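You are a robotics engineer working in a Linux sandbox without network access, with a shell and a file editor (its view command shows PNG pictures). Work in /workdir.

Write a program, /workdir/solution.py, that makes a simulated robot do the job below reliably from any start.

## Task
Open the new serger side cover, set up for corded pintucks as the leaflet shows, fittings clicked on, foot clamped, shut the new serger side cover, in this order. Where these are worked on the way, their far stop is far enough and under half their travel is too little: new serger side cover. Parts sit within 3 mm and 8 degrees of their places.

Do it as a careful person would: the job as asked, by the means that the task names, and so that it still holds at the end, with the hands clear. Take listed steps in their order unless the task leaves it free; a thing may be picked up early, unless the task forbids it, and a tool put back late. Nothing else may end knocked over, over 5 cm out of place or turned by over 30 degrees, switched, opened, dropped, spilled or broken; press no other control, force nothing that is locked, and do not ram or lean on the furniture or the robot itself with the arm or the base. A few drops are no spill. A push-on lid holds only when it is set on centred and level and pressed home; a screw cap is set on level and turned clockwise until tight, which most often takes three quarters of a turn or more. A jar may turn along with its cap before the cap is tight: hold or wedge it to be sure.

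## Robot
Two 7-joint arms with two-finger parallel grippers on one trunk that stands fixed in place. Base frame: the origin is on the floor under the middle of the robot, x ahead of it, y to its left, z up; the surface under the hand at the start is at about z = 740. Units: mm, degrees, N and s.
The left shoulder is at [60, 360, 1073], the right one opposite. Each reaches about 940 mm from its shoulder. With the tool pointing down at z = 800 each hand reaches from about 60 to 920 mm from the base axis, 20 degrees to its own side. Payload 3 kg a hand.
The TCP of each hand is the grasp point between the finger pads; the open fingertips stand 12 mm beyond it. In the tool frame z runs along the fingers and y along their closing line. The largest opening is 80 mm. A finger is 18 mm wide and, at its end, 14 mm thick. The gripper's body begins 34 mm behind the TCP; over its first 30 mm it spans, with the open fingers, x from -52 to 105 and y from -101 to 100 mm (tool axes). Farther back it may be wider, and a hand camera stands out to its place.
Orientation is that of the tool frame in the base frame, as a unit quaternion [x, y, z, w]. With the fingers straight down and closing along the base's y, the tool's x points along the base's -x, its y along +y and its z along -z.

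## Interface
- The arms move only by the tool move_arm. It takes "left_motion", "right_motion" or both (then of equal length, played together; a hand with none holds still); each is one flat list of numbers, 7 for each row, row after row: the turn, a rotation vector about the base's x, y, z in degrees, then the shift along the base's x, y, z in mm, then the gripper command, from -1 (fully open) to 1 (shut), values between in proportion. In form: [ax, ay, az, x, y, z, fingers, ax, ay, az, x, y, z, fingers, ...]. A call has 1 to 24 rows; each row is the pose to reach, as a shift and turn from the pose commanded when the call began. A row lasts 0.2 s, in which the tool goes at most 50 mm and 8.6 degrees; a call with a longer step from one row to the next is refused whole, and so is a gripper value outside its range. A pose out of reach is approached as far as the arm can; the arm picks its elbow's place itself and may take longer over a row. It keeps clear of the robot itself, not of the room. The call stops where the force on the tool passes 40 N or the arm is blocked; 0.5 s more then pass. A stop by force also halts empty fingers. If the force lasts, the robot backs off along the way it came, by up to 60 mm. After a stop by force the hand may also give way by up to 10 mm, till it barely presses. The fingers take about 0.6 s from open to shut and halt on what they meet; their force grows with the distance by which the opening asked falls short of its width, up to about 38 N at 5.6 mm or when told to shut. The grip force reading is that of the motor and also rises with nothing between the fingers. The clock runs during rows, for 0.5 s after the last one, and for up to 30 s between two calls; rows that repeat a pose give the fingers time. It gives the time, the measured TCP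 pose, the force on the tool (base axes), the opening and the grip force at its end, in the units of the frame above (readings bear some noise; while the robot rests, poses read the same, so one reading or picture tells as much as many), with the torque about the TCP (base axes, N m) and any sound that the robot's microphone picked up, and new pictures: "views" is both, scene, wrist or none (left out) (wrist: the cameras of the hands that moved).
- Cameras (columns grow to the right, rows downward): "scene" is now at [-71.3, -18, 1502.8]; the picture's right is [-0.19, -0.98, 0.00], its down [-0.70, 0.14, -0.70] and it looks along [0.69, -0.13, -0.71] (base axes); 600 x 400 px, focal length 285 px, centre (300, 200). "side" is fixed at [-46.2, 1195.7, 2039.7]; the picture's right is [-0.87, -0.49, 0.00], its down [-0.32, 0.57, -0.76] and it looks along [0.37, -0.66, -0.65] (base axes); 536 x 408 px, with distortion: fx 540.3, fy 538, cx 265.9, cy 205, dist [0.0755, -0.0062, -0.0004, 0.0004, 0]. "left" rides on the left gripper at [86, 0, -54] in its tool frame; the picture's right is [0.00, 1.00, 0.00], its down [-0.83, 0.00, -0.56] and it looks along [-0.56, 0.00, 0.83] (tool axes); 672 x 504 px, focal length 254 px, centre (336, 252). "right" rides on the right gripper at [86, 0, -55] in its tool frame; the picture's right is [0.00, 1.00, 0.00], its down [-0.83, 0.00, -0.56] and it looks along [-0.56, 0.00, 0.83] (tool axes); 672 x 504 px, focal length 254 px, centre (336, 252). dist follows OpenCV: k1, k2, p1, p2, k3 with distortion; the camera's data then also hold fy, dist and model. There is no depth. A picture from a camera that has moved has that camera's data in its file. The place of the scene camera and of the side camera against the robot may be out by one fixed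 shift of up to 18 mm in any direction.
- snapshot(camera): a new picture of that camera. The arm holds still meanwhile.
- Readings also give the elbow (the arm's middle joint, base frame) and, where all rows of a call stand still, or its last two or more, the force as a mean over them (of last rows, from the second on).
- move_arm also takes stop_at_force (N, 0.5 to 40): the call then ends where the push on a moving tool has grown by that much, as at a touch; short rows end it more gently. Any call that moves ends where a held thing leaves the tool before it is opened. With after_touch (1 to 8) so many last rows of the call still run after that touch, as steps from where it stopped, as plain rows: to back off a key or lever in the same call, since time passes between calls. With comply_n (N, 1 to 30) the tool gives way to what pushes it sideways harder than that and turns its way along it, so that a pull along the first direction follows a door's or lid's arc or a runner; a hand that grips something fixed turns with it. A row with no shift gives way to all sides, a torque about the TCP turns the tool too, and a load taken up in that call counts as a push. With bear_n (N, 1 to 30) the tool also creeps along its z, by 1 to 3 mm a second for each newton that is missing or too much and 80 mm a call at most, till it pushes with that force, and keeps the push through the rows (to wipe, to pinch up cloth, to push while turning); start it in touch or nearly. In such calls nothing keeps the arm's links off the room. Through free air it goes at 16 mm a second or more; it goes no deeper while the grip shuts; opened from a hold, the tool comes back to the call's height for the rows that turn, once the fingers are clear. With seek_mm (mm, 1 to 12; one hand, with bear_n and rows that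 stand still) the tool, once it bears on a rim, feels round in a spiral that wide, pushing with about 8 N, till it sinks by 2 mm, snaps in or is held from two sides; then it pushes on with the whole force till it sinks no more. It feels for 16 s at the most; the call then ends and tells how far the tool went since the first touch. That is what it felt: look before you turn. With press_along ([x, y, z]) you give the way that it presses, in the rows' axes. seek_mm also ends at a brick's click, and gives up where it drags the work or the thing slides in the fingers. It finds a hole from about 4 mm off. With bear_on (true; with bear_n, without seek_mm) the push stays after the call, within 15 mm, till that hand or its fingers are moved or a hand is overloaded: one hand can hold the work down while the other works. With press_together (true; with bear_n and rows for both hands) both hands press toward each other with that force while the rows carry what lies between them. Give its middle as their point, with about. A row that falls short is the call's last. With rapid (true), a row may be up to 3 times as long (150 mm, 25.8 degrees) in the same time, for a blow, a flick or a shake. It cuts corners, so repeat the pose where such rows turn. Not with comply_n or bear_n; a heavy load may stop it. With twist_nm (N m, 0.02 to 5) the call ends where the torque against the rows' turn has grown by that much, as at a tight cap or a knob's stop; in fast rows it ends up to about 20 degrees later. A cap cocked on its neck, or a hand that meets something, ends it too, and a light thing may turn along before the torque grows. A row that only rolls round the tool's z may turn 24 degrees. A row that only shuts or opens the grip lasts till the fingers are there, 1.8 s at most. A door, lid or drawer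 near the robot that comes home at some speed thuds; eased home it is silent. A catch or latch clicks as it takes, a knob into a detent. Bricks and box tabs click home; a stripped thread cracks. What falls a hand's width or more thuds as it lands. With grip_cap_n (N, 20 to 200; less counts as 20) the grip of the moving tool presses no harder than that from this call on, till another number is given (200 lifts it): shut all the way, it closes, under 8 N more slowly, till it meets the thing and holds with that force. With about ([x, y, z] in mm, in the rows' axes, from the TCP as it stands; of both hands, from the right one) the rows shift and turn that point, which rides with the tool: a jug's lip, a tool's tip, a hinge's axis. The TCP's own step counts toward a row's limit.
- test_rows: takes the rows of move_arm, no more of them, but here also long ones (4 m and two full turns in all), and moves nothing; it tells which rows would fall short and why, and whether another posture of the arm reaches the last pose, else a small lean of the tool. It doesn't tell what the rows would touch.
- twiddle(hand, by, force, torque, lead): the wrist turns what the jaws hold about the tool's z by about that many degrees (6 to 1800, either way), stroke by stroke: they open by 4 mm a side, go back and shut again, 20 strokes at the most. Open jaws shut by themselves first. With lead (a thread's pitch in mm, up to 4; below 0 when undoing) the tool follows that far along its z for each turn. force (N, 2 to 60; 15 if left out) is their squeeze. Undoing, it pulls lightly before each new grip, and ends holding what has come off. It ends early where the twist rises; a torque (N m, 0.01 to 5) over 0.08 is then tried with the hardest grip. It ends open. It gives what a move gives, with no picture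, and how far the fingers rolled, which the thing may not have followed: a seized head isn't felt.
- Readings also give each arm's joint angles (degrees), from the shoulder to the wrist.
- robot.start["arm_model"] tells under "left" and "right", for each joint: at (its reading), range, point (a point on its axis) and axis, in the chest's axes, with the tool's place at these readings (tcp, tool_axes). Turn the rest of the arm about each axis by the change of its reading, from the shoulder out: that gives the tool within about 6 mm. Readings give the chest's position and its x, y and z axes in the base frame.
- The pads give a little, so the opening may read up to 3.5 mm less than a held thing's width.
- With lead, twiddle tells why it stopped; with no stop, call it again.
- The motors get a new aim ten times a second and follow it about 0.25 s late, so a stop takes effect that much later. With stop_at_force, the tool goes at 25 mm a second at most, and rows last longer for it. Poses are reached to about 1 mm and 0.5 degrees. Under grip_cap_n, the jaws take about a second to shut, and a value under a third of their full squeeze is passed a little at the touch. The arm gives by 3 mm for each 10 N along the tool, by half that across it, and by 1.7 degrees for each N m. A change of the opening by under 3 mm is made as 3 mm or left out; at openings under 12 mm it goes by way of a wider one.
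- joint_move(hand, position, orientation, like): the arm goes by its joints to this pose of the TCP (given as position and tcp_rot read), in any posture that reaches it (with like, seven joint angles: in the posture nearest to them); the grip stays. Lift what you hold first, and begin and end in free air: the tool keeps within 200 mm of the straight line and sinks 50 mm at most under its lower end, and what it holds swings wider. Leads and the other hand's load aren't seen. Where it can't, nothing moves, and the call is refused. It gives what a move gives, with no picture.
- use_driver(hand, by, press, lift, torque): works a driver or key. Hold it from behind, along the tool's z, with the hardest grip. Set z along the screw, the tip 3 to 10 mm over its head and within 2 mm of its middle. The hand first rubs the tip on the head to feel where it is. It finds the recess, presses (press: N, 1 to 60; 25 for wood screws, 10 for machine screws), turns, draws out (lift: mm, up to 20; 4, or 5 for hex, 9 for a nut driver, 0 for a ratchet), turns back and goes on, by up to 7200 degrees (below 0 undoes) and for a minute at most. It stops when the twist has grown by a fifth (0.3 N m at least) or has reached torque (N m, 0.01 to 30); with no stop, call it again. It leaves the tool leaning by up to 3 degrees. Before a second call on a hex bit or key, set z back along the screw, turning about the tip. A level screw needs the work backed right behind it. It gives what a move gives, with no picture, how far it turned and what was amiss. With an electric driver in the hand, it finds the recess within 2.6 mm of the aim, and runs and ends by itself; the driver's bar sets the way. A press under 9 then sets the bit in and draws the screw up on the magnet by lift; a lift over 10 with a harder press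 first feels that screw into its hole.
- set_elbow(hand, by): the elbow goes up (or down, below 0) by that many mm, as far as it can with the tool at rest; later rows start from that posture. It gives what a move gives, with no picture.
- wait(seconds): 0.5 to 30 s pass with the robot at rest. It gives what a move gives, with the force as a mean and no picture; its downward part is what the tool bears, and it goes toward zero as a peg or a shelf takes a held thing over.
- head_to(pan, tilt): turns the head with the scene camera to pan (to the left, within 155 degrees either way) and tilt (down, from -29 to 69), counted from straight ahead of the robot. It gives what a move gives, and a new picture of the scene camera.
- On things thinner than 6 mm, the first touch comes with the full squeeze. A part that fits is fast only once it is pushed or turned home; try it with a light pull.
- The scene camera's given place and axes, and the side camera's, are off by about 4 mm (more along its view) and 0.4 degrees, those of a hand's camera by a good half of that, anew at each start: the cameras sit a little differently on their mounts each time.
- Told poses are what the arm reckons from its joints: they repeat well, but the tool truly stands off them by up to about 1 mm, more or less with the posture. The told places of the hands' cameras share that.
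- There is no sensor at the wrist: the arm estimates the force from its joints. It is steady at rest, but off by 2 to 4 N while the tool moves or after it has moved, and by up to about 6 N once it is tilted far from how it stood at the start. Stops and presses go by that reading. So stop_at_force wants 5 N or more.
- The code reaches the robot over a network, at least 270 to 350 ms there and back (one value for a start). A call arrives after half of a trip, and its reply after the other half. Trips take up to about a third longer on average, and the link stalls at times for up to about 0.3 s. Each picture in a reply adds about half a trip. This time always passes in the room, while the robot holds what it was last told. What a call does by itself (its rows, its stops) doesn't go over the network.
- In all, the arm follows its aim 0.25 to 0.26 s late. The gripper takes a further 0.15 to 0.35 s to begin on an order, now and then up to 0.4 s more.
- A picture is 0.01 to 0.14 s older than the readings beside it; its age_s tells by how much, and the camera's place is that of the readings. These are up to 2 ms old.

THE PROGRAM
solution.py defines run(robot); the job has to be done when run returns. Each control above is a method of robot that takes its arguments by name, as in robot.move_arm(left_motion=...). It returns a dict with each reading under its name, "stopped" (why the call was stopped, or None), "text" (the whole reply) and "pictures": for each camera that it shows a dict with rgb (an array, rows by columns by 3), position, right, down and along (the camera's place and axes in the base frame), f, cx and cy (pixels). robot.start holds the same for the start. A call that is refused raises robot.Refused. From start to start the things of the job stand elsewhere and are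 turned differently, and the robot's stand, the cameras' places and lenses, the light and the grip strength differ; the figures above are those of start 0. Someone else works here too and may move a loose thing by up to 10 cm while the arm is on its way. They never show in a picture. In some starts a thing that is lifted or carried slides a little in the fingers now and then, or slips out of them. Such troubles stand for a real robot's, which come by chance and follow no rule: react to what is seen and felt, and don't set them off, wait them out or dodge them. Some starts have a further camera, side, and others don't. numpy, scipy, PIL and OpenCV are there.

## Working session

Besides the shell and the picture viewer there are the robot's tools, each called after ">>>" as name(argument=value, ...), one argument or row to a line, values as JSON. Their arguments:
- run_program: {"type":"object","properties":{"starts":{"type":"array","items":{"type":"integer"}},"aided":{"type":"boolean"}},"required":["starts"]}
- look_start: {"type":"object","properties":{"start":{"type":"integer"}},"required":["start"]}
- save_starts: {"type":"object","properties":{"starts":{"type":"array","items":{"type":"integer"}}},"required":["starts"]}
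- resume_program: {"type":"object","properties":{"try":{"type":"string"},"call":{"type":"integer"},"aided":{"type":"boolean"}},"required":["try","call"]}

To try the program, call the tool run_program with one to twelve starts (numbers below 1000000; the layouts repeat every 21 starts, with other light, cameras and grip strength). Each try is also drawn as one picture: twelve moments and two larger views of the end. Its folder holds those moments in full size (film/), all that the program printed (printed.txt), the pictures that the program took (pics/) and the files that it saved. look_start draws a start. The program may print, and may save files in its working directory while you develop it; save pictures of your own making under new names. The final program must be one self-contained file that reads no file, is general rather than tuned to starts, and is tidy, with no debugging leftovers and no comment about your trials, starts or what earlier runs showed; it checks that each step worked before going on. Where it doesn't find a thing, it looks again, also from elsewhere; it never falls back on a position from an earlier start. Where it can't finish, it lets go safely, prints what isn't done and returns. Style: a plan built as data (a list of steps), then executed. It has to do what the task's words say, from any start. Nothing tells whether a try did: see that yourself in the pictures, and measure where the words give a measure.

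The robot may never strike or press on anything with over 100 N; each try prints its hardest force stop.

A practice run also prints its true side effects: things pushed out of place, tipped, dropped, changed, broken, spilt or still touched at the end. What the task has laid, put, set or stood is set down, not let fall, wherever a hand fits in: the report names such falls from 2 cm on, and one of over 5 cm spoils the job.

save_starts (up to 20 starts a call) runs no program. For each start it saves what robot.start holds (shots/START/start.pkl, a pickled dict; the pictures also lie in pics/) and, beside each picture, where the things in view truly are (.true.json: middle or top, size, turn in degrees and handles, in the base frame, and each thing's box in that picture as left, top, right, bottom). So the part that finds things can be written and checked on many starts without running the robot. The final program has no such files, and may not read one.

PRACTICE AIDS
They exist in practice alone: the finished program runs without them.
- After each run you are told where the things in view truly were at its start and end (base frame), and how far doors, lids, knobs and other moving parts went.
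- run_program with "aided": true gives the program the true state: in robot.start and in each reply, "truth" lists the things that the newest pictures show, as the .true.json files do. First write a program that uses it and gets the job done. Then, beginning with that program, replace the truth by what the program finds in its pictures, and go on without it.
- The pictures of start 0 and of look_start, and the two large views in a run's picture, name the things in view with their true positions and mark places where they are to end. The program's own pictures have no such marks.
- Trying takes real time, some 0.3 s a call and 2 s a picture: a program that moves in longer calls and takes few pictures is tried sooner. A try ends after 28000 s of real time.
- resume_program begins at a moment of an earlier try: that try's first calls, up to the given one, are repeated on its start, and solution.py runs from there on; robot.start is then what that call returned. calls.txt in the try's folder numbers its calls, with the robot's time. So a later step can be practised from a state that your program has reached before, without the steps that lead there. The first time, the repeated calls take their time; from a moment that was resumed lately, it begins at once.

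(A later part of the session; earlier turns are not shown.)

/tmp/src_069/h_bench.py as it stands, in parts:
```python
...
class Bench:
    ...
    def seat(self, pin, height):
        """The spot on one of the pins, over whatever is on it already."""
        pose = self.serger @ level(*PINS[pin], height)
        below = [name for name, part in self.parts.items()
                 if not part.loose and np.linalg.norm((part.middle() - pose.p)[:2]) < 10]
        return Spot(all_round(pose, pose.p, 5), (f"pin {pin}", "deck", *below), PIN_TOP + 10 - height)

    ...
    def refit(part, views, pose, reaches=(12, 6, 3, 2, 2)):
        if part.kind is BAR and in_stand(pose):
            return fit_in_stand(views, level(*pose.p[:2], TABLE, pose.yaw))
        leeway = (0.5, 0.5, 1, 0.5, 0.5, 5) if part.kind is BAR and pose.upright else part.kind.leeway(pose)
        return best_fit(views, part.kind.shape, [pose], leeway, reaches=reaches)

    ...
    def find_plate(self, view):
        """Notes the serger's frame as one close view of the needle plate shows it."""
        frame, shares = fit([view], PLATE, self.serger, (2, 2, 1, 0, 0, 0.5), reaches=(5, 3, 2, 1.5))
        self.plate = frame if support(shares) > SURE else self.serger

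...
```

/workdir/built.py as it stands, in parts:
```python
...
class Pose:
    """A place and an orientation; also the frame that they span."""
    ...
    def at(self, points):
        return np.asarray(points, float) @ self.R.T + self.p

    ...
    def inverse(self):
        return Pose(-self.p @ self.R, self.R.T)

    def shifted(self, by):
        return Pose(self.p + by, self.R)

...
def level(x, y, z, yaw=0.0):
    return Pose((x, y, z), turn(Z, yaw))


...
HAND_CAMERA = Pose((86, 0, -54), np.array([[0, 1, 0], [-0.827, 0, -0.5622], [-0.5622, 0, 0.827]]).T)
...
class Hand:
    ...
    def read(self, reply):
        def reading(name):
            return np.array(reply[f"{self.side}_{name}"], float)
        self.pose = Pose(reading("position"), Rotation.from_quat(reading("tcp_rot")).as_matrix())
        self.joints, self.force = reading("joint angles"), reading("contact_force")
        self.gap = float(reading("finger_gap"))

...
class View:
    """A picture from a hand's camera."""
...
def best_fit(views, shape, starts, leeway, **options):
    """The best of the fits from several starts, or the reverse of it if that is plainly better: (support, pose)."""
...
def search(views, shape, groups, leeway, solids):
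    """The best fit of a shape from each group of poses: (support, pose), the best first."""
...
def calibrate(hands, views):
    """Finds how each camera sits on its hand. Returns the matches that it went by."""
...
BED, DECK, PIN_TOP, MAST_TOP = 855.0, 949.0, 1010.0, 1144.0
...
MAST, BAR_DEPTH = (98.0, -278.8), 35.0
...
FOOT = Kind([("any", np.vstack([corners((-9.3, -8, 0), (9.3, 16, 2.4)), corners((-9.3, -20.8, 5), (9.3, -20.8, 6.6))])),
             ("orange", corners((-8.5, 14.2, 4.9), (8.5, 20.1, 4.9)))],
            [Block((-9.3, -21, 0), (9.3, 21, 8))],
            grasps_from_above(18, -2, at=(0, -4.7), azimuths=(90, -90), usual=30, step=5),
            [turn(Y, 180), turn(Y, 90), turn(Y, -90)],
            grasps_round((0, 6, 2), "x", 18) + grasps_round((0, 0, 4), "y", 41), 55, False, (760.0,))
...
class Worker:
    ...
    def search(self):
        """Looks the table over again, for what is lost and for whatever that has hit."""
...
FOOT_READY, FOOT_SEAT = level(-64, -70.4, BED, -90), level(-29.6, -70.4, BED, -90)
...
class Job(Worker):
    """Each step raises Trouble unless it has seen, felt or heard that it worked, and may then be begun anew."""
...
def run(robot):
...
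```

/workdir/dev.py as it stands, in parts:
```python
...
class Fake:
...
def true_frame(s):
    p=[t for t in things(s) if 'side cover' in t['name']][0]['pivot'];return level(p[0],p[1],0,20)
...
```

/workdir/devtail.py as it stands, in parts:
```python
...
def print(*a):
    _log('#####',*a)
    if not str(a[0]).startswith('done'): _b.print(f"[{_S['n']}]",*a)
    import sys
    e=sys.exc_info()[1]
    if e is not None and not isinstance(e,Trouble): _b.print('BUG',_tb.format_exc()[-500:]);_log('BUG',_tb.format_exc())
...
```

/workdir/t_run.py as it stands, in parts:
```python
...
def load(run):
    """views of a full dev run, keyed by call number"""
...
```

View /workdir/v/a179.png

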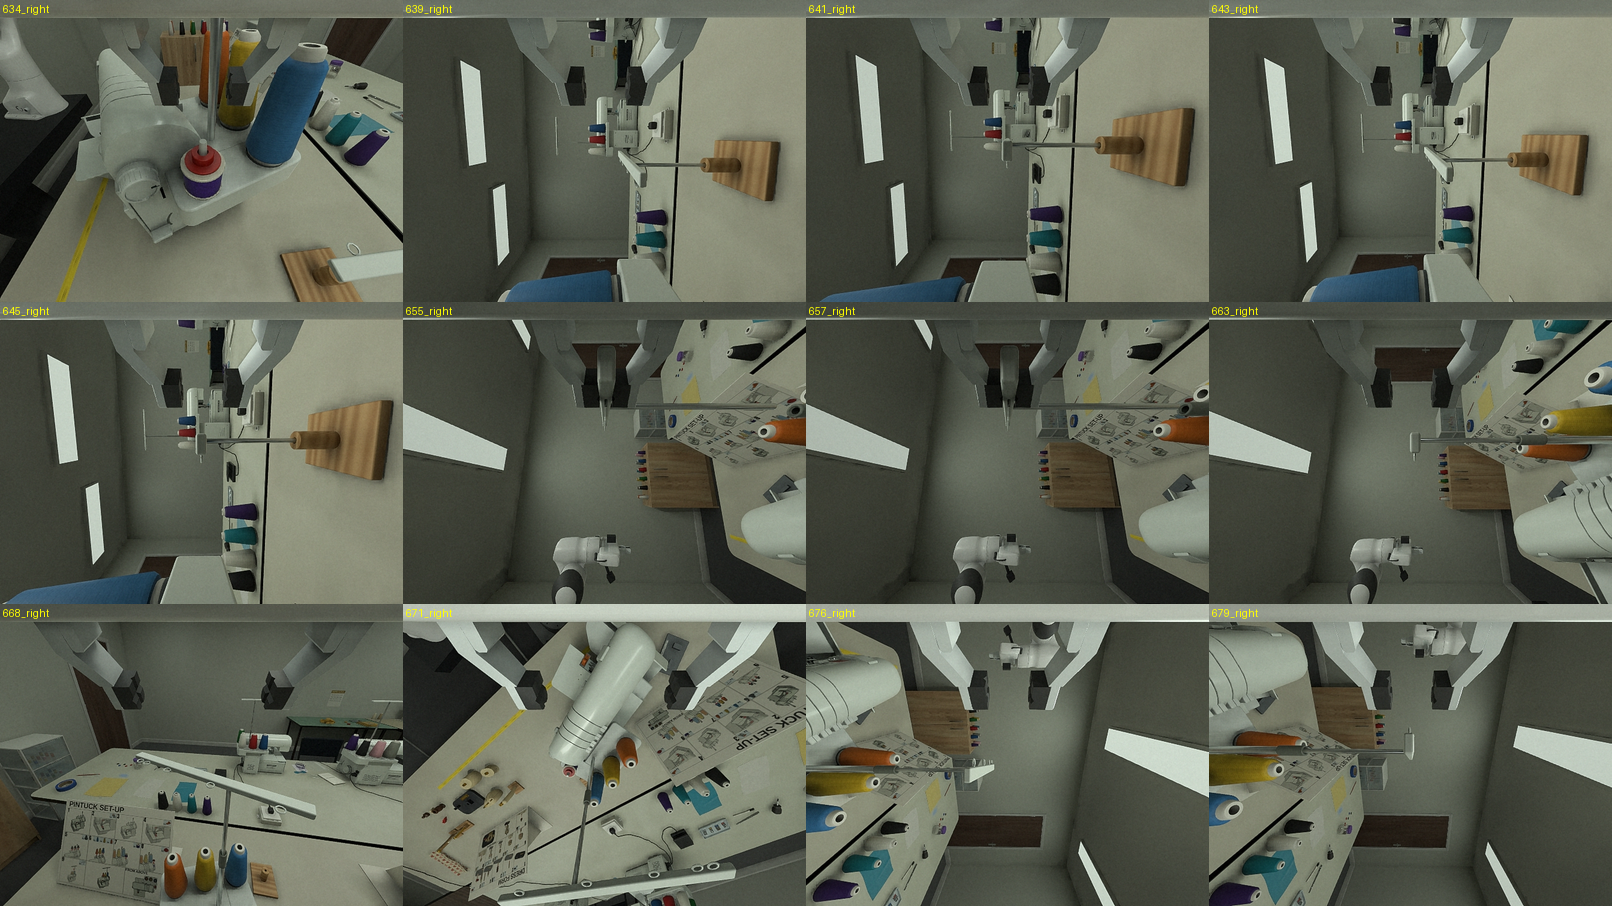

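View /workdir/v/a181.png

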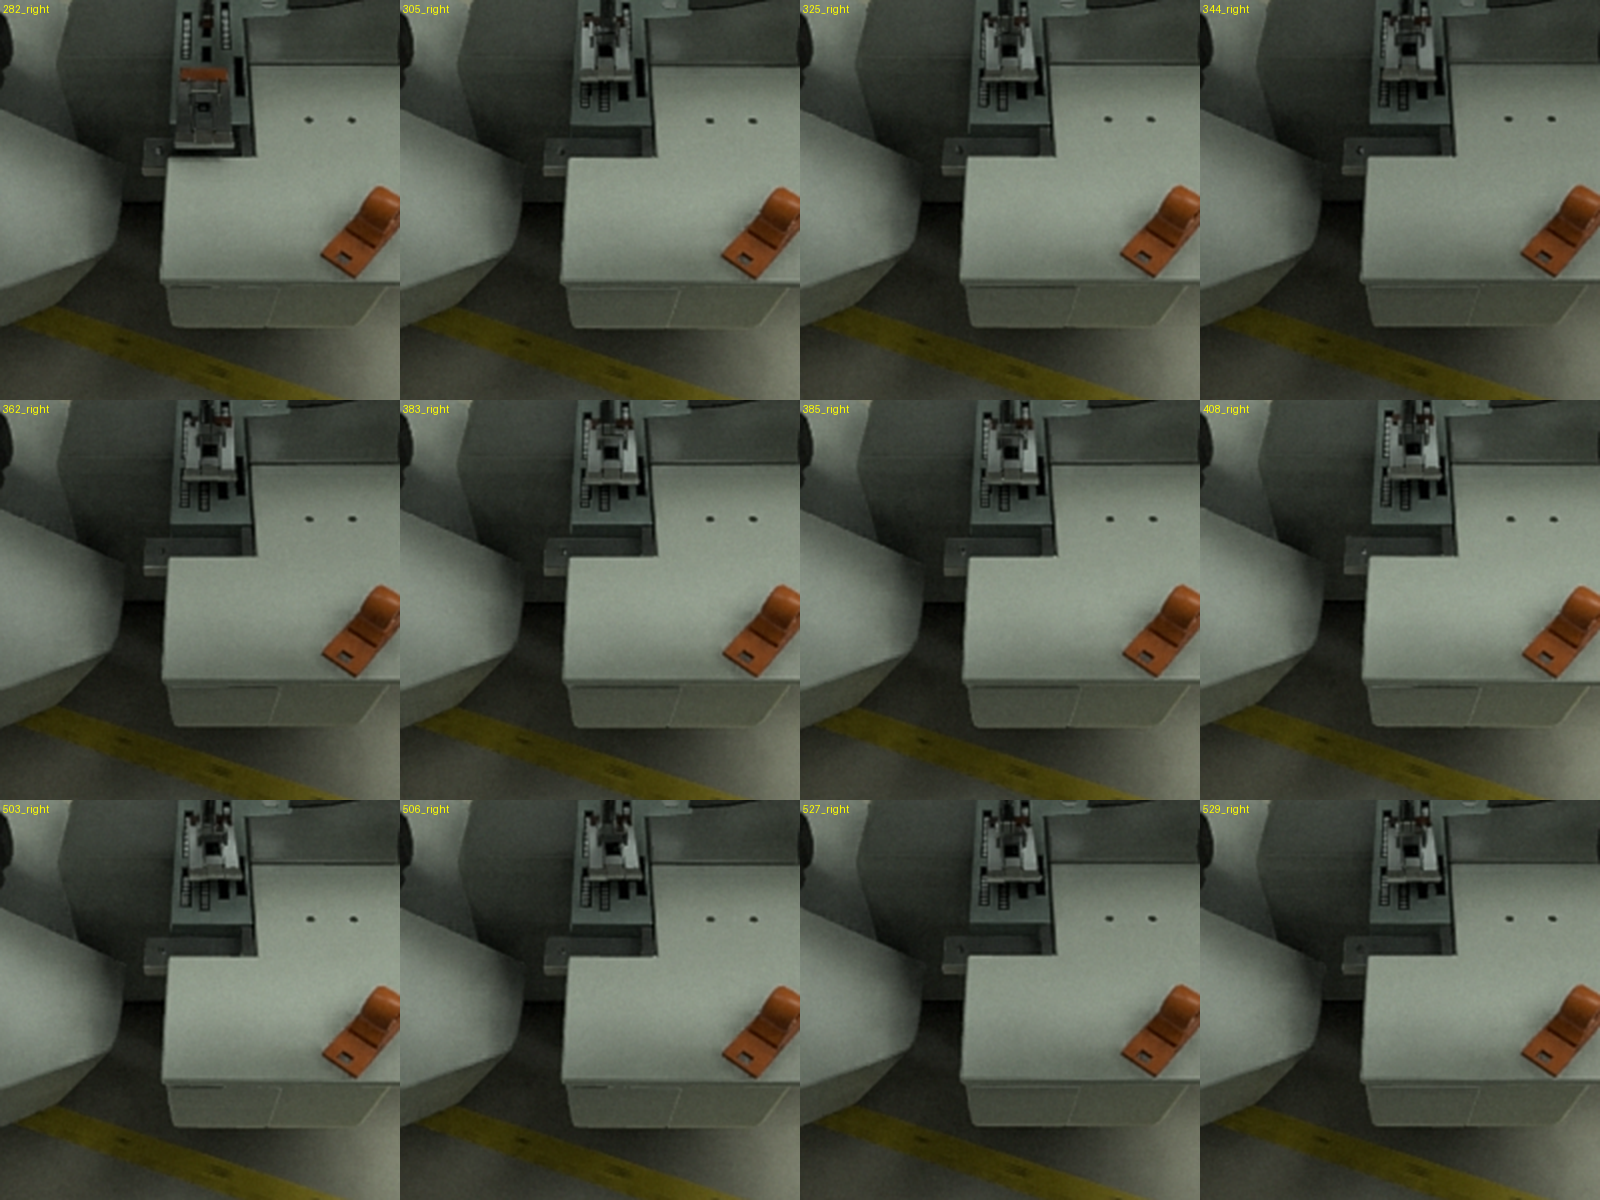

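```bash
cd /workdir; cat t_run.py t_state.py | cut -c1-220; cat runs/070_start181/pics/362_right.json; echo; sed -n 1,60p src/e_eye.py; grep -n "def measure" -A22 src/h_bench.py; grep -n "def find_plate" -A14 src/h_bench.py; grep -n "def spot_of" -A18 src/h_bench.py; cat src/f_mount.py | tail -30; ls runs/064_start168/ | tr '\n' ' '; grep -n "done:" runs/064_start168/log.txt | head -9
```

```text
from t_fit import *
def load(run):
    """views of a full dev run, keyed by call number"""
    import re
    d=[x for x in glob.glob(f'/workdir/runs/{run}*') if os.path.isdir(x)][0]
    s=int(d.split('start')[1]);rig=Rig(Fake(s%21))
    P=pickle.load(open(d+'/views.pkl','rb'))
    for h in (rig.left,rig.right): h.correction=Pose(*P['corr'][h.side])
    fs=sorted(glob.glob(d+'/pics/*_left.png')+glob.glob(d+'/pics/*_right.png'),key=lambda f:int(os.path.basename(f).split('_')[0]))[2:]
    assert len(fs)==len(P['views']),(len(fs),len(P['views']))
    class L(dict):
        def __missing__(self,n):
            k=[i for i,v in enumerate(P['views']) if v['n']==n][0];v=P['views'][k]
            self[n]=load_view(rig,fs[k],v['gap'],Pose(*v['tool']));self[n].truth=v.get('truth');self[n].name=str(n);return self[n]
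    V=L();V.ns=[v['n'] for v in P['views']]
    return rig,V,(Pose(*P['serger']) if P['serger'] else None),s
"""job=state('041_start12',30): offline job from a saved state"""
import sys,os,glob
sys.path.insert(0,'/workdir');os.chdir('/workdir')
from t_run import *
import built,pickle,zlib,base64
def state(run,n):
    s=int(run.split('start')[1]);st=pickle.loads(zlib.decompress(base64.b64decode(open(f'runs/{run}/state_{n}.b64').read())))
    j=Job(Fake(s%21))
    def un(x):
        if type(x) is tuple and x and type(x[0]) is str and x[0] in('POSE','PART','HAND'): return Pose(*x[1:]) if x[0]=='POSE' else j.parts[x[1]] if x[0]=='PART' else getattr(j,x[1])
        if isinstance(x,dict): return {k:un(v) for k,v in x.items()}
        if type(x) in (list,tuple): return type(x)(un(v) for v in x)
        return x
    vars(j.bench).update(un(st['bench']));j.bench.bare=None if st['bare'] is None else st['bare']*1.0
    if len(st['heights']): j.bench.clutter=[Relief(grid(*REACH,10),st['heights']*1.0)];j.bench.clutter[0].heights=st['heights']
    for k,v in st['parts'].items(): vars(j.parts[k]).update(un(v))
    for h in (j.left,j.right):
        h.correction=un(st['hands'][h.side]['correction']);h.pose=h.aim=h.home;h.joints=h.rest
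    return j
def worst(b,balls,*without):
    return sorted((round(float(clearance(v,balls,60.)),1),k) for k,v in b.things().items() if k not in without and v)[:3]
{"position": [453.2, 36.3, 979.6], "right": [-0.3425, 0.9395, 0.004], "down": [0.7767, 0.2808, 0.5638], "along": [0.5286, 0.1961, -0.826], "f": 253.8, "cx": 336.0, "cy": 252.0, "age_s": 0.035}


# ---------------------------------------------------------------- seeing

COLOURS = {"red": (0.70, 0.25, 0.26), "orange": (0.52, 0.25, 0.09), "yellow": (0.56, 0.45, 0.11),
           "blue": (0.15, 0.30, 0.43), "purple": (0.17, 0.08, 0.25), "wood": (0.80, 0.63, 0.47)}
DARKEST = {"grey": 0.54, "black": 0.25}


class View:
    """A picture from a hand's camera."""

    def __init__(self, hand, picture):
        axes = np.array([picture[name] for name in ("right", "down", "along")], float).T
        self.hand, self.told = hand, Pose(hand.pose.at(HAND_CAMERA.p), Rotation.from_matrix(axes).as_matrix())
        self.pose, self.tool, self.gap = self.told @ hand.correction, hand.pose, hand.gap
        self.focal, self.centre = picture["f"], vec(picture["cx"], picture["cy"]) - 0.5
        self.raw = np.asarray(picture["rgb"], np.uint8)
        self.clear = self.uncovered(hand.gap)
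        shown = self.raw[self.clear][::7].astype(np.float32)
        sums = shown.sum(1)
        self.white = np.median(shown[sums >= np.percentile(sums, 75)], axis=0)
        self.masks = {}

    def uncovered(self, gap):
        """Where the hand's own fingers and body don't hide the room."""
        mask = np.ones(self.raw.shape[:2], np.uint8)
        pieces = [corners((-20, -40, -40), (21, 40, -33))]
        for side in (1, -1):
            pad = corners((-10, -1, -7), (10, 15, 13))
            shank = np.vstack([corners((-11, 4, -7), (11, 15, -5)), corners((-12, 10, -36), (12, 29, -30))])
            pieces += [(piece + (0, gap / 2, 0)) * (1, side, 1) for piece in (pad, shank)]
        for piece in pieces:
            local = HAND_CAMERA.local(piece)
            pixels = local[:, :2] / local[:, 2:] * self.focal + self.centre
            cv2.fillConvexPoly(mask, cv2.convexHull(pixels.round().astype(np.int32)), 0)
        mask[int(self.centre[1] + 0.8 * self.focal):] = 0
        return cv2.erode(mask, np.ones((5, 5), np.uint8), borderValue=0) > 0

    def project(self, points):
        """The pixels of points; those behind the camera fall far outside the picture."""
        local = self.pose.local(points)
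        depth = local[..., 2:]
        return np.where(depth > 10, local[..., :2] / np.maximum(depth, 10) * self.focal + self.centre, -1e4)

    def rays(self, pixels):
        flat = (np.asarray(pixels, float) - self.centre) / self.focal
        return unit(np.concatenate([flat, np.ones_like(flat[..., :1])], -1) @ self.pose.R.T)

    def at_height(self, pixels, z):
        rays = self.rays(pixels)
        return self.pose.p + rays * (z - self.pose.p[2]) / np.minimum(rays[..., 2:], -1e-3)

    def shows(self, pixels, mask=None):
        """Whether the pixels lie in the uncovered part of the picture, or in a mask."""
        rows, columns = self.clear.shape
        column, row = np.moveaxis(np.clip(pixels + 0.5, 0, (columns - 1, rows - 1)).astype(int), -1, 0)
        return (self.clear if mask is None else mask)[row, column]

    def covered_by(self, solids):
254:    def measure(self, part, views, reaches=(12, 6, 3, 2, 2), least=SURE):
255-        """Fits a part anew where it was last seen. False if it isn't there; views level with it tell only that."""
256-        score, pose = self.refit(part, views, part.pose, reaches)
257-        in_mast = part.kind is BAR and pose.upright and not in_stand(pose)
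258-        if max(abs(unit(view.pose.p - pose.at(174 * in_mast * Z))[2]) for view in views) < 0.3:
259-            return score > least and np.linalg.norm(pose.p - part.pose.p) < 10
260-        if score > least:
261-            self.note(part, pose)
262-        return score > least
263-
264-    def review(self, view):
265-        """Follows up the loose parts that a view no longer shows in their places. Returns their names."""
266-        moved = []
267-        for part in self.parts.values():
268-            if part.loose and part.pose and part.kind.is_round and self.lies_open(part, view):
269-                before, (colour, points) = part.pose, part.kind.shape.pieces[0]
270-                if view.tinted(colour, before.at(0.8 * points + 0.2 * points.mean(0))).mean() < 0.45:
271-                    if not (self.measure(part, [view]) or self.find(part, [view], around(before.p, 130, 4))):
272-                        part.unplace()
273-                    if part.pose and np.linalg.norm(part.pose.p - before.p) < 6:
274-                        part.pose = before
275-                    else:
276-                        moved.append(part.name)
279:    def find_plate(self, view):
280-        """Notes the serger's frame as one close view of the needle plate shows it."""
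281-        frame, shares = fit([view], PLATE, self.serger, (2, 2, 1, 0, 0, 0.5), reaches=(5, 3, 2, 1.5))
282-        self.plate = frame if support(shares) > SURE else self.serger
283-
284-    def map_clutter(self, views, found):
285-        """Maps what else stands on the table: by where no bare top is seen, and by matched pixels."""
286-        cells, known = grid(*REACH, 10), self.solids("table", "clutter")
287-        levels = TABLE + np.arange(0, 230, 12.0)
288-        points = cells[:, :, None] + levels[:, None] * Z
289-        bare, filled = np.zeros((2, *points.shape[:-1]))
290-        for view in views:
291-            free, rgb = view.clear & ~view.covered_by(known), view.raw / view.white
292-            plain = (rgb.min(-1) > 0.45) & (np.ptp(rgb, axis=-1) < 0.2 * rgb.max(-1))
293-            pixels = view.project(points)
109:    def spot_of(self, part):
110-        pose, kind = part.located().pose, part.kind
111-        height, poses = kind.lowest(pose), all_round(pose, part.middle(), 5) if kind.any_yaw(pose.R) else [pose]
112-        if kind is BAR and pose.upright:
113-            return Spot(poses, ("stand", "table"), 75) if in_stand(pose) else Spot(poses, ("mast",), 0)
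114-        if height < BED - 10:
115-            return Spot(poses, ("table",), 160 if kind.is_round else 45)
116-        if height < DECK - 10:
117-            return Spot(poses, ("bed", "cover top"), 12)
118-        pins = [k for k, pin in enumerate(PINS) if np.linalg.norm(self.serger.local(pose.p)[:2] - pin) < 6]
119-        return Spot(poses, self.seat(pins[0], height).ground if pins else ("deck",), max(PIN_TOP + 10 - height, 20))
120-
121-    def seat(self, pin, height):
122-        """The spot on one of the pins, over whatever is on it already."""
123-        pose = self.serger @ level(*PINS[pin], height)
124-        below = [name for name, part in self.parts.items()
125-                 if not part.loose and np.linalg.norm((part.middle() - pose.p)[:2]) < 10]
126-        return Spot(all_round(pose, pose.p, 5), (f"pin {pin}", "deck", *below), PIN_TOP + 10 - height)
127-
def shift_by_fingers(hand, views):
    """Where the camera sits, going by the edges of the open fingers' pads in its views."""
    own = [view for view in views if view.hand is hand]
    still = copy.copy(own[0])
    still.raw, still.clear = np.uint8(np.median([view.raw for view in own], axis=0)), np.ones_like(still.clear)
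    still.pose = HAND_CAMERA @ Pose((0, 0, 0), hand.correction.R)
    pad = PAD_EDGES + (0, still.gap / 2, 0)
    starts = [Pose(by) for by in itertools.product((0, -4, 4), repeat=3)]
    score, seen = best_fit([still], Shape(edges=np.vstack([pad, pad * (1, -1, 1)])), starts, (5, 5, 5, 0, 0, 0),
                           reaches=(8, 4, 2, 2))
    return -seen.p @ HAND_CAMERA.R if score > 0.85 else None


def calibrate(hands, views):
    """Finds how each camera sits on its hand. Returns the matches that it went by."""
    found, shifts = matches(views), [None] * len(hands)

    def misses(x):
        for hand, shift, six in zip(hands, shifts, x.reshape(-1, 6)):
            hand.correction = Pose(six[:3] if shift is None else shift, from_vector(six[3:] / 10))
        for view in views:
            view.pose = view.told @ view.hand.correction
        return np.concatenate([x * 0.1] + [passing(*match) for match in found])
    x = np.zeros(6 * len(hands))
    for _ in range(2):
        x = least_squares(misses, x, loss="cauchy", f_scale=0.3).x
        misses(x)
        shifts = [shift_by_fingers(hand, views) for hand in hands]
    misses(x)
    return found
calls.txt film film.png log.txt pics printed.txt solution.py state_0.b64 state_112.b64 state_125.b64 state_157.b64 state_169.b64 state_203.b64 state_232.b64 state_264.b64 state_289.b64 state_30.b64 state_314.b64 state_336.b64 state_363.b64 state_383.b64 state_410.b64 state_437.b64 state_462.b64 state_495.b64 state_530.b64 state_543.b64 state_72.b64 views.pkl 24:[30 t55] ##### done: look the table over
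47:[72 t162] ##### done: lay the foot ready on the needle plate
68:[112 t238] ##### done: lay the guide ready on the bed
73:[125 t270] ##### done: open the side cover
90:[157 t336] ##### done: slide the foot under the presser bar
94:[169 t362] ##### done: clamp the foot with the lever
112:[203 t430] ##### done: try the foot with a light pull
134:[232 t482] ##### done: click the guide into its pocket
153:[264 t548] ##### done: put a cone holder on the middle pin
```

>>> save_starts(
  starts=[179,181],
)

```text
shots/179: start.pkl, pics/000_scene.true.json, pics/000_right.true.json, pics/000_left.true.json, pics/000_side.true.json
shots/181: start.pkl, pics/000_scene.true.json, pics/000_right.true.json, pics/000_left.true.json, pics/000_side.true.json
```

```bash
cd /workdir && export OMP_NUM_THREADS=1 && cat > t_final.py <<'E'
"""views of a final-build run from its pics"""
from t_run import *
import json
from PIL import Image
def views_of(run):
    s=int(run.split('start')[1]);job=Job(Fake(s));rig=job.rig
    fs=sorted(glob.glob(f'runs/{run}/pics/*_left.png')+glob.glob(f'runs/{run}/pics/*_right.png'),key=lambda f:int(os.path.basename(f).split('_')[0]))[2:]
    def view(f,gap=80):
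        j=json.load(open(f[:-4]+'.json'));h=rig.left if 'left' in f else rig.right
        cam=Pose(j['position'],Rotation.from_matrix(np.array([j[k] for k in('right','down','along')]).T).as_matrix())
        h.pose=cam@HAND_CAMERA.inverse();h.gap=gap;j['rgb']=np.array(Image.open(f).convert('RGB'));return View(h,j)
    first=[view(f) for f in fs[:11]];calibrate((rig.left,rig.right),first)
    return job,first,lambda n,gap=80:view([f for f in fs if int(os.path.basename(f).split('_')[0])==n][0],gap),fs
def plate_fit(job,v,F,at=FOOT_SEAT):
    b=job.bench;b.serger=F;b.find_plate(v)
    starts=[b.plate@at.shifted(by*X) for by in (0,-3,3,-7)]
    sc,p=best_fit([v],FOOT.shape,starts,(3,3,0,0,0,4),reaches=(6,4,2,1.5));q=b.plate.inverse()@p
    return round(sc,2),(q.p-FOOT_SEAT.p)[:2].round(2),round(q.yaw+90,1),(F.inverse()@b.plate).p.round(1)
if __name__=='__main__':
  if sys.argv[1]=='f':
    job,first,V,fs=views_of('070_start181');F=true_frame(181%21);print(F.p,job.right.correction.p)
    for n in (305,325,344,362,383,385,408,410,432,434,457,459,481,483,503,506,527,529,565,567): print(n,*plate_fit(job,V(n),F))
  else:
    job,first,V,fs=views_of('070_start179');F=true_frame(179%21);b=job.bench;b.serger=F;print(F.p,job.right.correction.p)
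    bar=b.parts['bar'];seat=F@level(*MAST,MAST_TOP-BAR_DEPTH,90);print(seat.p)
    for yaw in (-30,-40,-50):
      for ns in ([663],[668,671],[676],[679],[676,679]):
        bar.pose=F@level(*MAST,MAST_TOP-BAR_DEPTH,90+yaw);vs=[V(n,80 if n in(668,671) else 30) for n in ns]
        sc,p=b.refit(bar,vs,bar.pose,(12,6,3,2,2));print(yaw,ns,round(sc,2),(p.p-seat.p).round(1),round(p.yaw,1),p.R[:,2].round(3))
E
(python t_final.py f > /tmp/f.txt 2>&1 & python t_final.py b > /tmp/b.txt 2>&1; wait); cat /tmp/f.txt /tmp/b.txt; grep -n "def refit" -A16 src/h_bench.py; sed -n 74,112p runs/064_start168/log.txt | cut -c1-170
```

```text
[618. 170.   0.] [ 0.4169365  -0.19380849 -0.3818596 ]
305 0.63 [1.16 1.1 ] 1.3 [0.9 0.3 0.2]
325 0.69 [ 0.39 -1.1 ] 1.3 [1.1 0.1 0.3]
344 0.71 [ 0.42 -1.01] 0.0 [1.1 0.2 0.4]
362 0.72 [ 0.66 -0.97] -0.6 [1.2 0.3 0.3]
383 0.7 [-0.94 -1.46] -0.2 [1.4 0.1 0.3]
385 0.74 [-1.21 -1.46] -0.2 [1.3 0.2 0.4]
408 0.72 [ 1.24 -1.61] 0.9 [1.4 0.2 0.5]
410 0.72 [ 1.3  -1.58] 0.8 [1.3 0.2 0.5]
432 0.7 [-1.49 -1.2 ] 0.8 [0.8 0.2 0.5]
434 0.68 [-1.6  -1.24] 0.6 [0.8 0.2 0.6]
457 0.75 [ 1.87 -1.06] 1.7 [0.7 0.2 0.7]
459 0.73 [ 1.79 -1.02] 1.9 [0.7 0.2 0.7]
481 0.7 [-1.56 -1.67] 2.5 [1.  0.2 0.5]
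483 0.67 [-1.48 -1.7 ] 2.7 [1.2 0.2 0.5]
503 0.67 [ 1.01 -1.3 ] 2.9 [1.  0.  0.5]
506 0.72 [ 1.05 -1.29] 2.9 [1.1 0.1 0.5]
527 0.71 [-0.48 -1.07] 3.7 [0.5 0.6 0.8]
529 0.71 [-0.64 -1.31] 2.3 [0.5 0.6 0.8]
565 0.0 [0. 0.] 0.0 [0. 0. 0.]
567 0.0 [0. 0.] 0.0 [0. 0. 0.]
[518.  70.   0.] [1.24280326 0.65985334 0.73920527]
[ 705.4450928  -158.46832863 1109.        ]
-30 [663] 0.51 [-0.2  0.1  0.2] 75.5 [ 0.004 -0.006  1.   ]
-30 [668, 671] 0.49 [-0. -0.  0.] 77.3 [-0.013  0.002  1.   ]
-30 [676] 0.52 [-1.2  0.4 -2.3] 80.6 [-0.04  -0.026  0.999]
-30 [679] 0.64 [-0.8  0.1  1.8] 66.2 [0.001 0.007 1.   ]
-30 [676, 679] 0.52 [-0.8  0.5  1.9] 74.4 [-0.017 -0.012  1.   ]
-40 [663] 0.57 [-0.2 -0.  -0.4] 67.3 [0.001 0.006 1.   ]
-40 [668, 671] 0.86 [ 0.7 -0.   4.2] 69.3 [-0.03   0.006  1.   ]
-40 [676] 0.67 [-1.   0.5  0.9] 69.3 [-0.017  0.01   1.   ]
-40 [679] 0.64 [-0.8  0.2  1.5] 66.5 [0.003 0.014 1.   ]
-40 [676, 679] 0.68 [-0.6  0.1  2.4] 69.3 [-0.026  0.01   1.   ]
-50 [663] 0.51 [-0.2  0.1  0.2] 62.6 [ 0.004 -0.008  1.   ]
-50 [668, 671] 0.57 [-0.1 -0.   1. ] 60.8 [-0.012  0.002  1.   ]
-50 [676] 0.57 [-1.1  0.4 -0. ] 64.4 [-0.026  0.017  1.   ]
-50 [679] 0.62 [-0.8  0.3  1.9] 63.6 [0.002 0.011 1.   ]
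-50 [676, 679] 0.62 [-0.8  0.6  1.9] 63.4 [0.003 0.012 1.   ]
248:    def refit(part, views, pose, reaches=(12, 6, 3, 2, 2)):
249-        if part.kind is BAR and in_stand(pose):
250-            return fit_in_stand(views, level(*pose.p[:2], TABLE, pose.yaw))
251-        leeway = (0.5, 0.5, 1, 0.5, 0.5, 5) if part.kind is BAR and pose.upright else part.kind.leeway(pose)
252-        return best_fit(views, part.kind.shape, [pose], leeway, reaches=reaches)
253-
254-    def measure(self, part, views, reaches=(12, 6, 3, 2, 2), least=SURE):
255-        """Fits a part anew where it was last seen. False if it isn't there; views level with it tell only that."""
256-        score, pose = self.refit(part, views, part.pose, reaches)
257-        in_mast = part.kind is BAR and pose.upright and not in_stand(pose)
258-        if max(abs(unit(view.pose.p - pose.at(174 * in_mast * Z))[2]) for view in views) < 0.3:
259-            return score > least and np.linalg.norm(pose.p - part.pose.p) < 10
260-        if score > least:
261-            self.note(part, pose)
262-        return score > least
263-
264-    def review(self, view):
[130 t281]   look right [-115.1, -70.1, 925.3] az 20 tilt -0 gap 80.1
[130 t281]   plate [-0.6, 0.1, 0.8] yaw -0.1 lean 0
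[130 t281]   at plate foot [-63.4, -69.8, 855.0] -89.5
[131 t283]   grip (30,) 29.9
[135 t294]   HOP OFF right [74.0, -26.0, -33.0, 152.0, -95.0, 30.0, -144.0] -> [75.0, 5.0, -34.0, 142.0, -139.0, 19.0, -199.0] like [81.0, 5.0, -40.0, 142.0, -139.0, 18.0
[136 t295]   HOP OFF right [75.0, 5.0, -34.0, 142.0, -139.0, 19.0, -199.0] -> [74.0, 10.0, -33.0, 140.0, -141.0, 18.0, -199.0] like [79.0, 11.0, -38.0, 140.0, -141.0, 17.
[136 t295]   ROUTE END right [74.0, 10.0, -33.0, 140.0, -141.0, 18.0, -199.0] planned [79.0, 11.0, -38.0, 140.0, -141.0, 17.0, -198.0]
[139 t301]   call move_arm right [-82.7, -69.8, 869.6] F [1.9, 0.1, -1.6] gap 29.9 [] stopped in row 9 (right hand): the force 
[139 t301]   touch short 1.8 [-82.7, -69.8, 869.6]
[142 t305]   grip (0,) 18.0
[147 t316]   grip (30,) 29.9
[149 t320]   grip (80.0,) 80.1
[155 t333]   HOP OFF right [54.0, -4.0, -6.0, 146.0, -39.0, 52.0, -31.0] -> [49.0, -2.0, -8.0, 143.0, -0.0, 38.0, 21.0] like [35.0, -2.0, 6.0, 143.0, 0.0, 38.0, 20.0] roo
[157 t336]   look right [-115.5, -69.7, 925.1] az 20 tilt -0 gap 80.1
[157 t336]   plate [0.2, -0.1, 0.3] yaw -0.1 lean 0
[157 t336]   at plate foot [-29.3, -70.5, 855.0] -89.7
[157 t336] ##### done: slide the foot under the presser bar
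[158 t338]   grip (0,) 0.0
[166 t357]   call move_arm left [-27.8, 47.2, 916.7] F [-1.0, -3.8, 2.2] gap 0.0 ['heard: click']  
[168 t359]   grip (0,) 0.0
[169 t362] ##### done: clamp the foot with the lever
[175 t373]   look right [-115.6, -70.6, 924.9] az 20 tilt 0 gap 80.1
[175 t373]   plate [-0.3, -0.1, -0.1] yaw -0.0 lean 0
[175 t373]   at plate foot [-29.7, -70.7, 855.0] -90.1
[176 t376]   grip (30,) 30.3
[177 t379]   HOP OFF right [31.0, 4.0, 10.0, 138.0, -1.0, 38.0, 22.0] -> [36.0, -10.0, 15.0, 150.0, -32.0, 33.0, -27.0] like [40.0, -10.0, 11.0, 149.0, -33.0, 33.0, -26.0
[178 t382]   HOP OFF right [36.0, -10.0, 15.0, 150.0, -32.0, 33.0, -27.0] -> [51.0, -3.0, -4.0, 146.0, -67.0, 26.0, -86.0] like [58.0, -3.0, -10.0, 146.0, -67.0, 27.0, -8
[179 t384]   HOP OFF right [51.0, -3.0, -4.0, 146.0, -67.0, 26.0, -86.0] -> [49.0, 2.0, -4.0, 143.0, -95.0, 22.0, -136.0] like [72.0, 2.0, -28.0, 143.0, -94.0, 21.0, -136
[185 t396]   call move_arm right [-49.3, -71.0, 869.6] F [1.0, 0.9, -1.4] gap 30.1 [] stopped in row 10 (right hand): the forc 
[185 t396]   touch short 2.7 [-49.3, -71.0, 869.6]
[188 t400]   grip (0,) 18.0
[193 t410]   grip (30,) 29.9
[195 t414]   grip (80.0,) 79.7
[196 t417]   HOP OFF right [77.0, 17.0, -38.0, 133.0, -143.0, 14.0, -195.0] -> [80.0, 9.0, -34.0, 138.0, -116.0, 19.0, -180.0] like [85.0, 10.0, -39.0, 138.0, -117.0, 18.
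[198 t421]   HOP OFF right [78.0, 4.0, -31.0, 140.0, -105.0, 22.0, -148.0] -> [78.0, -1.0, -30.0, 143.0, -94.0, 25.0, -121.0] like [73.0, -1.0, -25.0, 143.0, -94.0, 25.0,
[203 t430]   look right [-115.1, -69.7, 924.7] az 20 tilt 0 gap 79.7
[203 t430]   plate [-0.7, -0.1, 0.4] yaw -0.0 lean 0
[203 t430]   at plate foot [-29.6, -70.7, 855.0] -90.1
[203 t430] ##### done: try the foot with a light pull
```

```bash
cd /workdir && python - <<'E'
import glob,re
rows=[]
for f in sorted(glob.glob('runs/05[34567]_*/log.txt')+glob.glob('runs/06[146]_*/log.txt')):
    L=open(f).read().splitlines();last=None;seq=[];out={}
    for l in L:
        m=re.search(r'at plate foot \[(.*?), (.*?), .*?\] (\S+)',l)
        if m: seq.append((round(float(m[1])+29.6,1),round(float(m[2])+70.4,1),round(float(m[3])+90,1)))
        if 'done: slide' in l: out['s']=seq[1:];seq=[]
        if 'done: try the foot' in l: out['t']=seq;seq=[]
    if 't' in out and 's' in out: rows.append((f[5:17],out))
for n,o in rows: print(n,' '.join('%+.1f,%+.1f'%s[:2] for s in o['s']),'|',' '.join('%+.1f,%+.1f'%s[:2] for s in o['t']))
E
grep -n "at plate\|def _wrap\|_RESUME" devtail.py | head; sed -n '/^def run/,$p' devtail.py | head -50
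```

```text
053_start118 +0.4,-0.2 | -0.1,+0.1 +0.1,-0.2
053_start121 +0.1,-0.4 | +0.0,-0.3 -0.2,-0.7
053_start125 -0.2,+0.2 | -0.2,+0.3 +0.1,+0.1
053_start126 -0.4,-0.6 | -0.1,-0.5 +0.2,+0.4
054_start130 +0.6,+0.1 | +0.2,+0.2 -0.2,-0.1
054_start131 +1.2,-0.5 +0.6,+0.0 | +0.1,-0.1 -0.4,-0.3
054_start132 -0.2,-0.3 | -0.3,+0.1 +0.2,-0.1
054_start133 +0.9,-0.6 +0.4,-0.3 | +0.4,+0.3 +0.1,-0.5
054_start134 +1.1,+0.4 -0.2,-0.2 | +0.1,-0.3 +0.0,-0.1
054_start135 +0.6,+1.1 | +0.3,+0.9 +0.0,+0.7
054_start136 +0.9,+0.5 -0.2,-0.6 | -0.2,-0.7 +0.4,-0.5
054_start137 -0.4,+0.4 +0.3,+0.7 | +0.0,-0.2 -0.3,+0.4
054_start138 +0.8,+0.4 | -0.3,+0.3 -0.1,+0.2
054_start139 +0.2,+0.0 | -0.4,+0.1 -0.1,-0.1
054_start145 -1.1,+0.4 -0.3,+0.2 | +0.0,+0.1 -0.1,+0.2
057_start146 +0.4,+0.4 | +0.1,+0.3 -0.2,+0.3
057_start147 -0.5,+0.5 | +0.0,+0.6 -0.1,+0.6
057_start148 +1.2,-0.5 -0.1,+0.8 | +0.1,+0.7 -0.1,+0.9
057_start149 +0.2,-0.9 | +0.0,-0.8 +0.4,-0.7
057_start150 +0.0,+0.3 | -0.2,+0.3 +0.2,+0.2
057_start151 +1.0,-0.3 -0.4,+0.2 | -0.1,+0.0 +0.3,-0.1
057_start152 +0.8,+0.5 | +0.4,+0.3 -0.4,+0.5
057_start153 +1.1,+0.6 +1.8,-0.2 +0.4,+0.1 | +0.2,+0.2 +0.2,+0.2
057_start154 +1.1,-0.1 +0.6,+0.2 | +0.2,+0.2 -0.2,-0.1
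057_start155 +1.0,+0.6 -0.6,-1.0 | -0.6,-1.2 +0.1,-1.3
057_start156 +0.1,+0.4 | +0.2,+0.3 +0.2,+0.1
057_start157 +0.1,-0.8 | -0.1,-0.9 -0.1,-1.1
061_start159 -27.0,+2.3 +0.3,+3.3 -0.6,+0.8 +1.2,+3.4 +0.8,-0.3 | +0.0,-0.2 -0.1,+1.6
064_start146 +0.7,+0.8 | +0.0,+0.6 +0.1,+0.8
064_start149 -0.2,+0.4 | +0.0,+0.4 +0.1,-0.1
064_start152 +0.2,+0.1 | +0.3,+0.1 -0.1,-0.2
064_start157 +1.2,+0.1 -0.1,-0.1 | -0.4,+0.0 +0.2,-0.5
064_start159 -0.5,+1.3 +1.5,-0.9 -0.9,-0.5 +0.6,+0.6 | +0.3,+0.6 -0.2,+0.6
064_start168 +0.3,-0.1 | -0.1,-0.3 +0.0,-0.3
066_start149 +0.4,+0.1 | +0.3,+0.0 +0.1,-0.1
24:def _wrap(cls,name,post):
64:_wrap(Job,'see_at_plate',lambda j,o,t,h,p:_log('  at plate',p.name,_r(o.p),_r(o.yaw)))
91:_RESUME=None
122:    if _RESUME and not _S.get('on') and title!=_RESUME['title']: return True
129:    if _RESUME: robot.start.update({k:v for k,v in _RESUME['model'].items() if k not in robot.start})
131:    if _RESUME: _restore(self,_RESUME)
def run(robot):
    try: _run(robot)
    except Exception: _b.print(_tb.format_exc()[-900:]);_log(_tb.format_exc())
    j=_S['job'];F=j.bench.serger;_log('front',j.bench.front,F and F.p[0]-165)
    _pickle.dump(dict(hops=_HOPS,views=_VIEWS,corr={h.side:(h.correction.p,h.correction.R) for h in (j.left,j.right)},serger=F and (F.p,F.R)),open('views.pkl','wb'))
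    _b.print('calls',_S['n'],'cpu',round(_time.process_time()))
```

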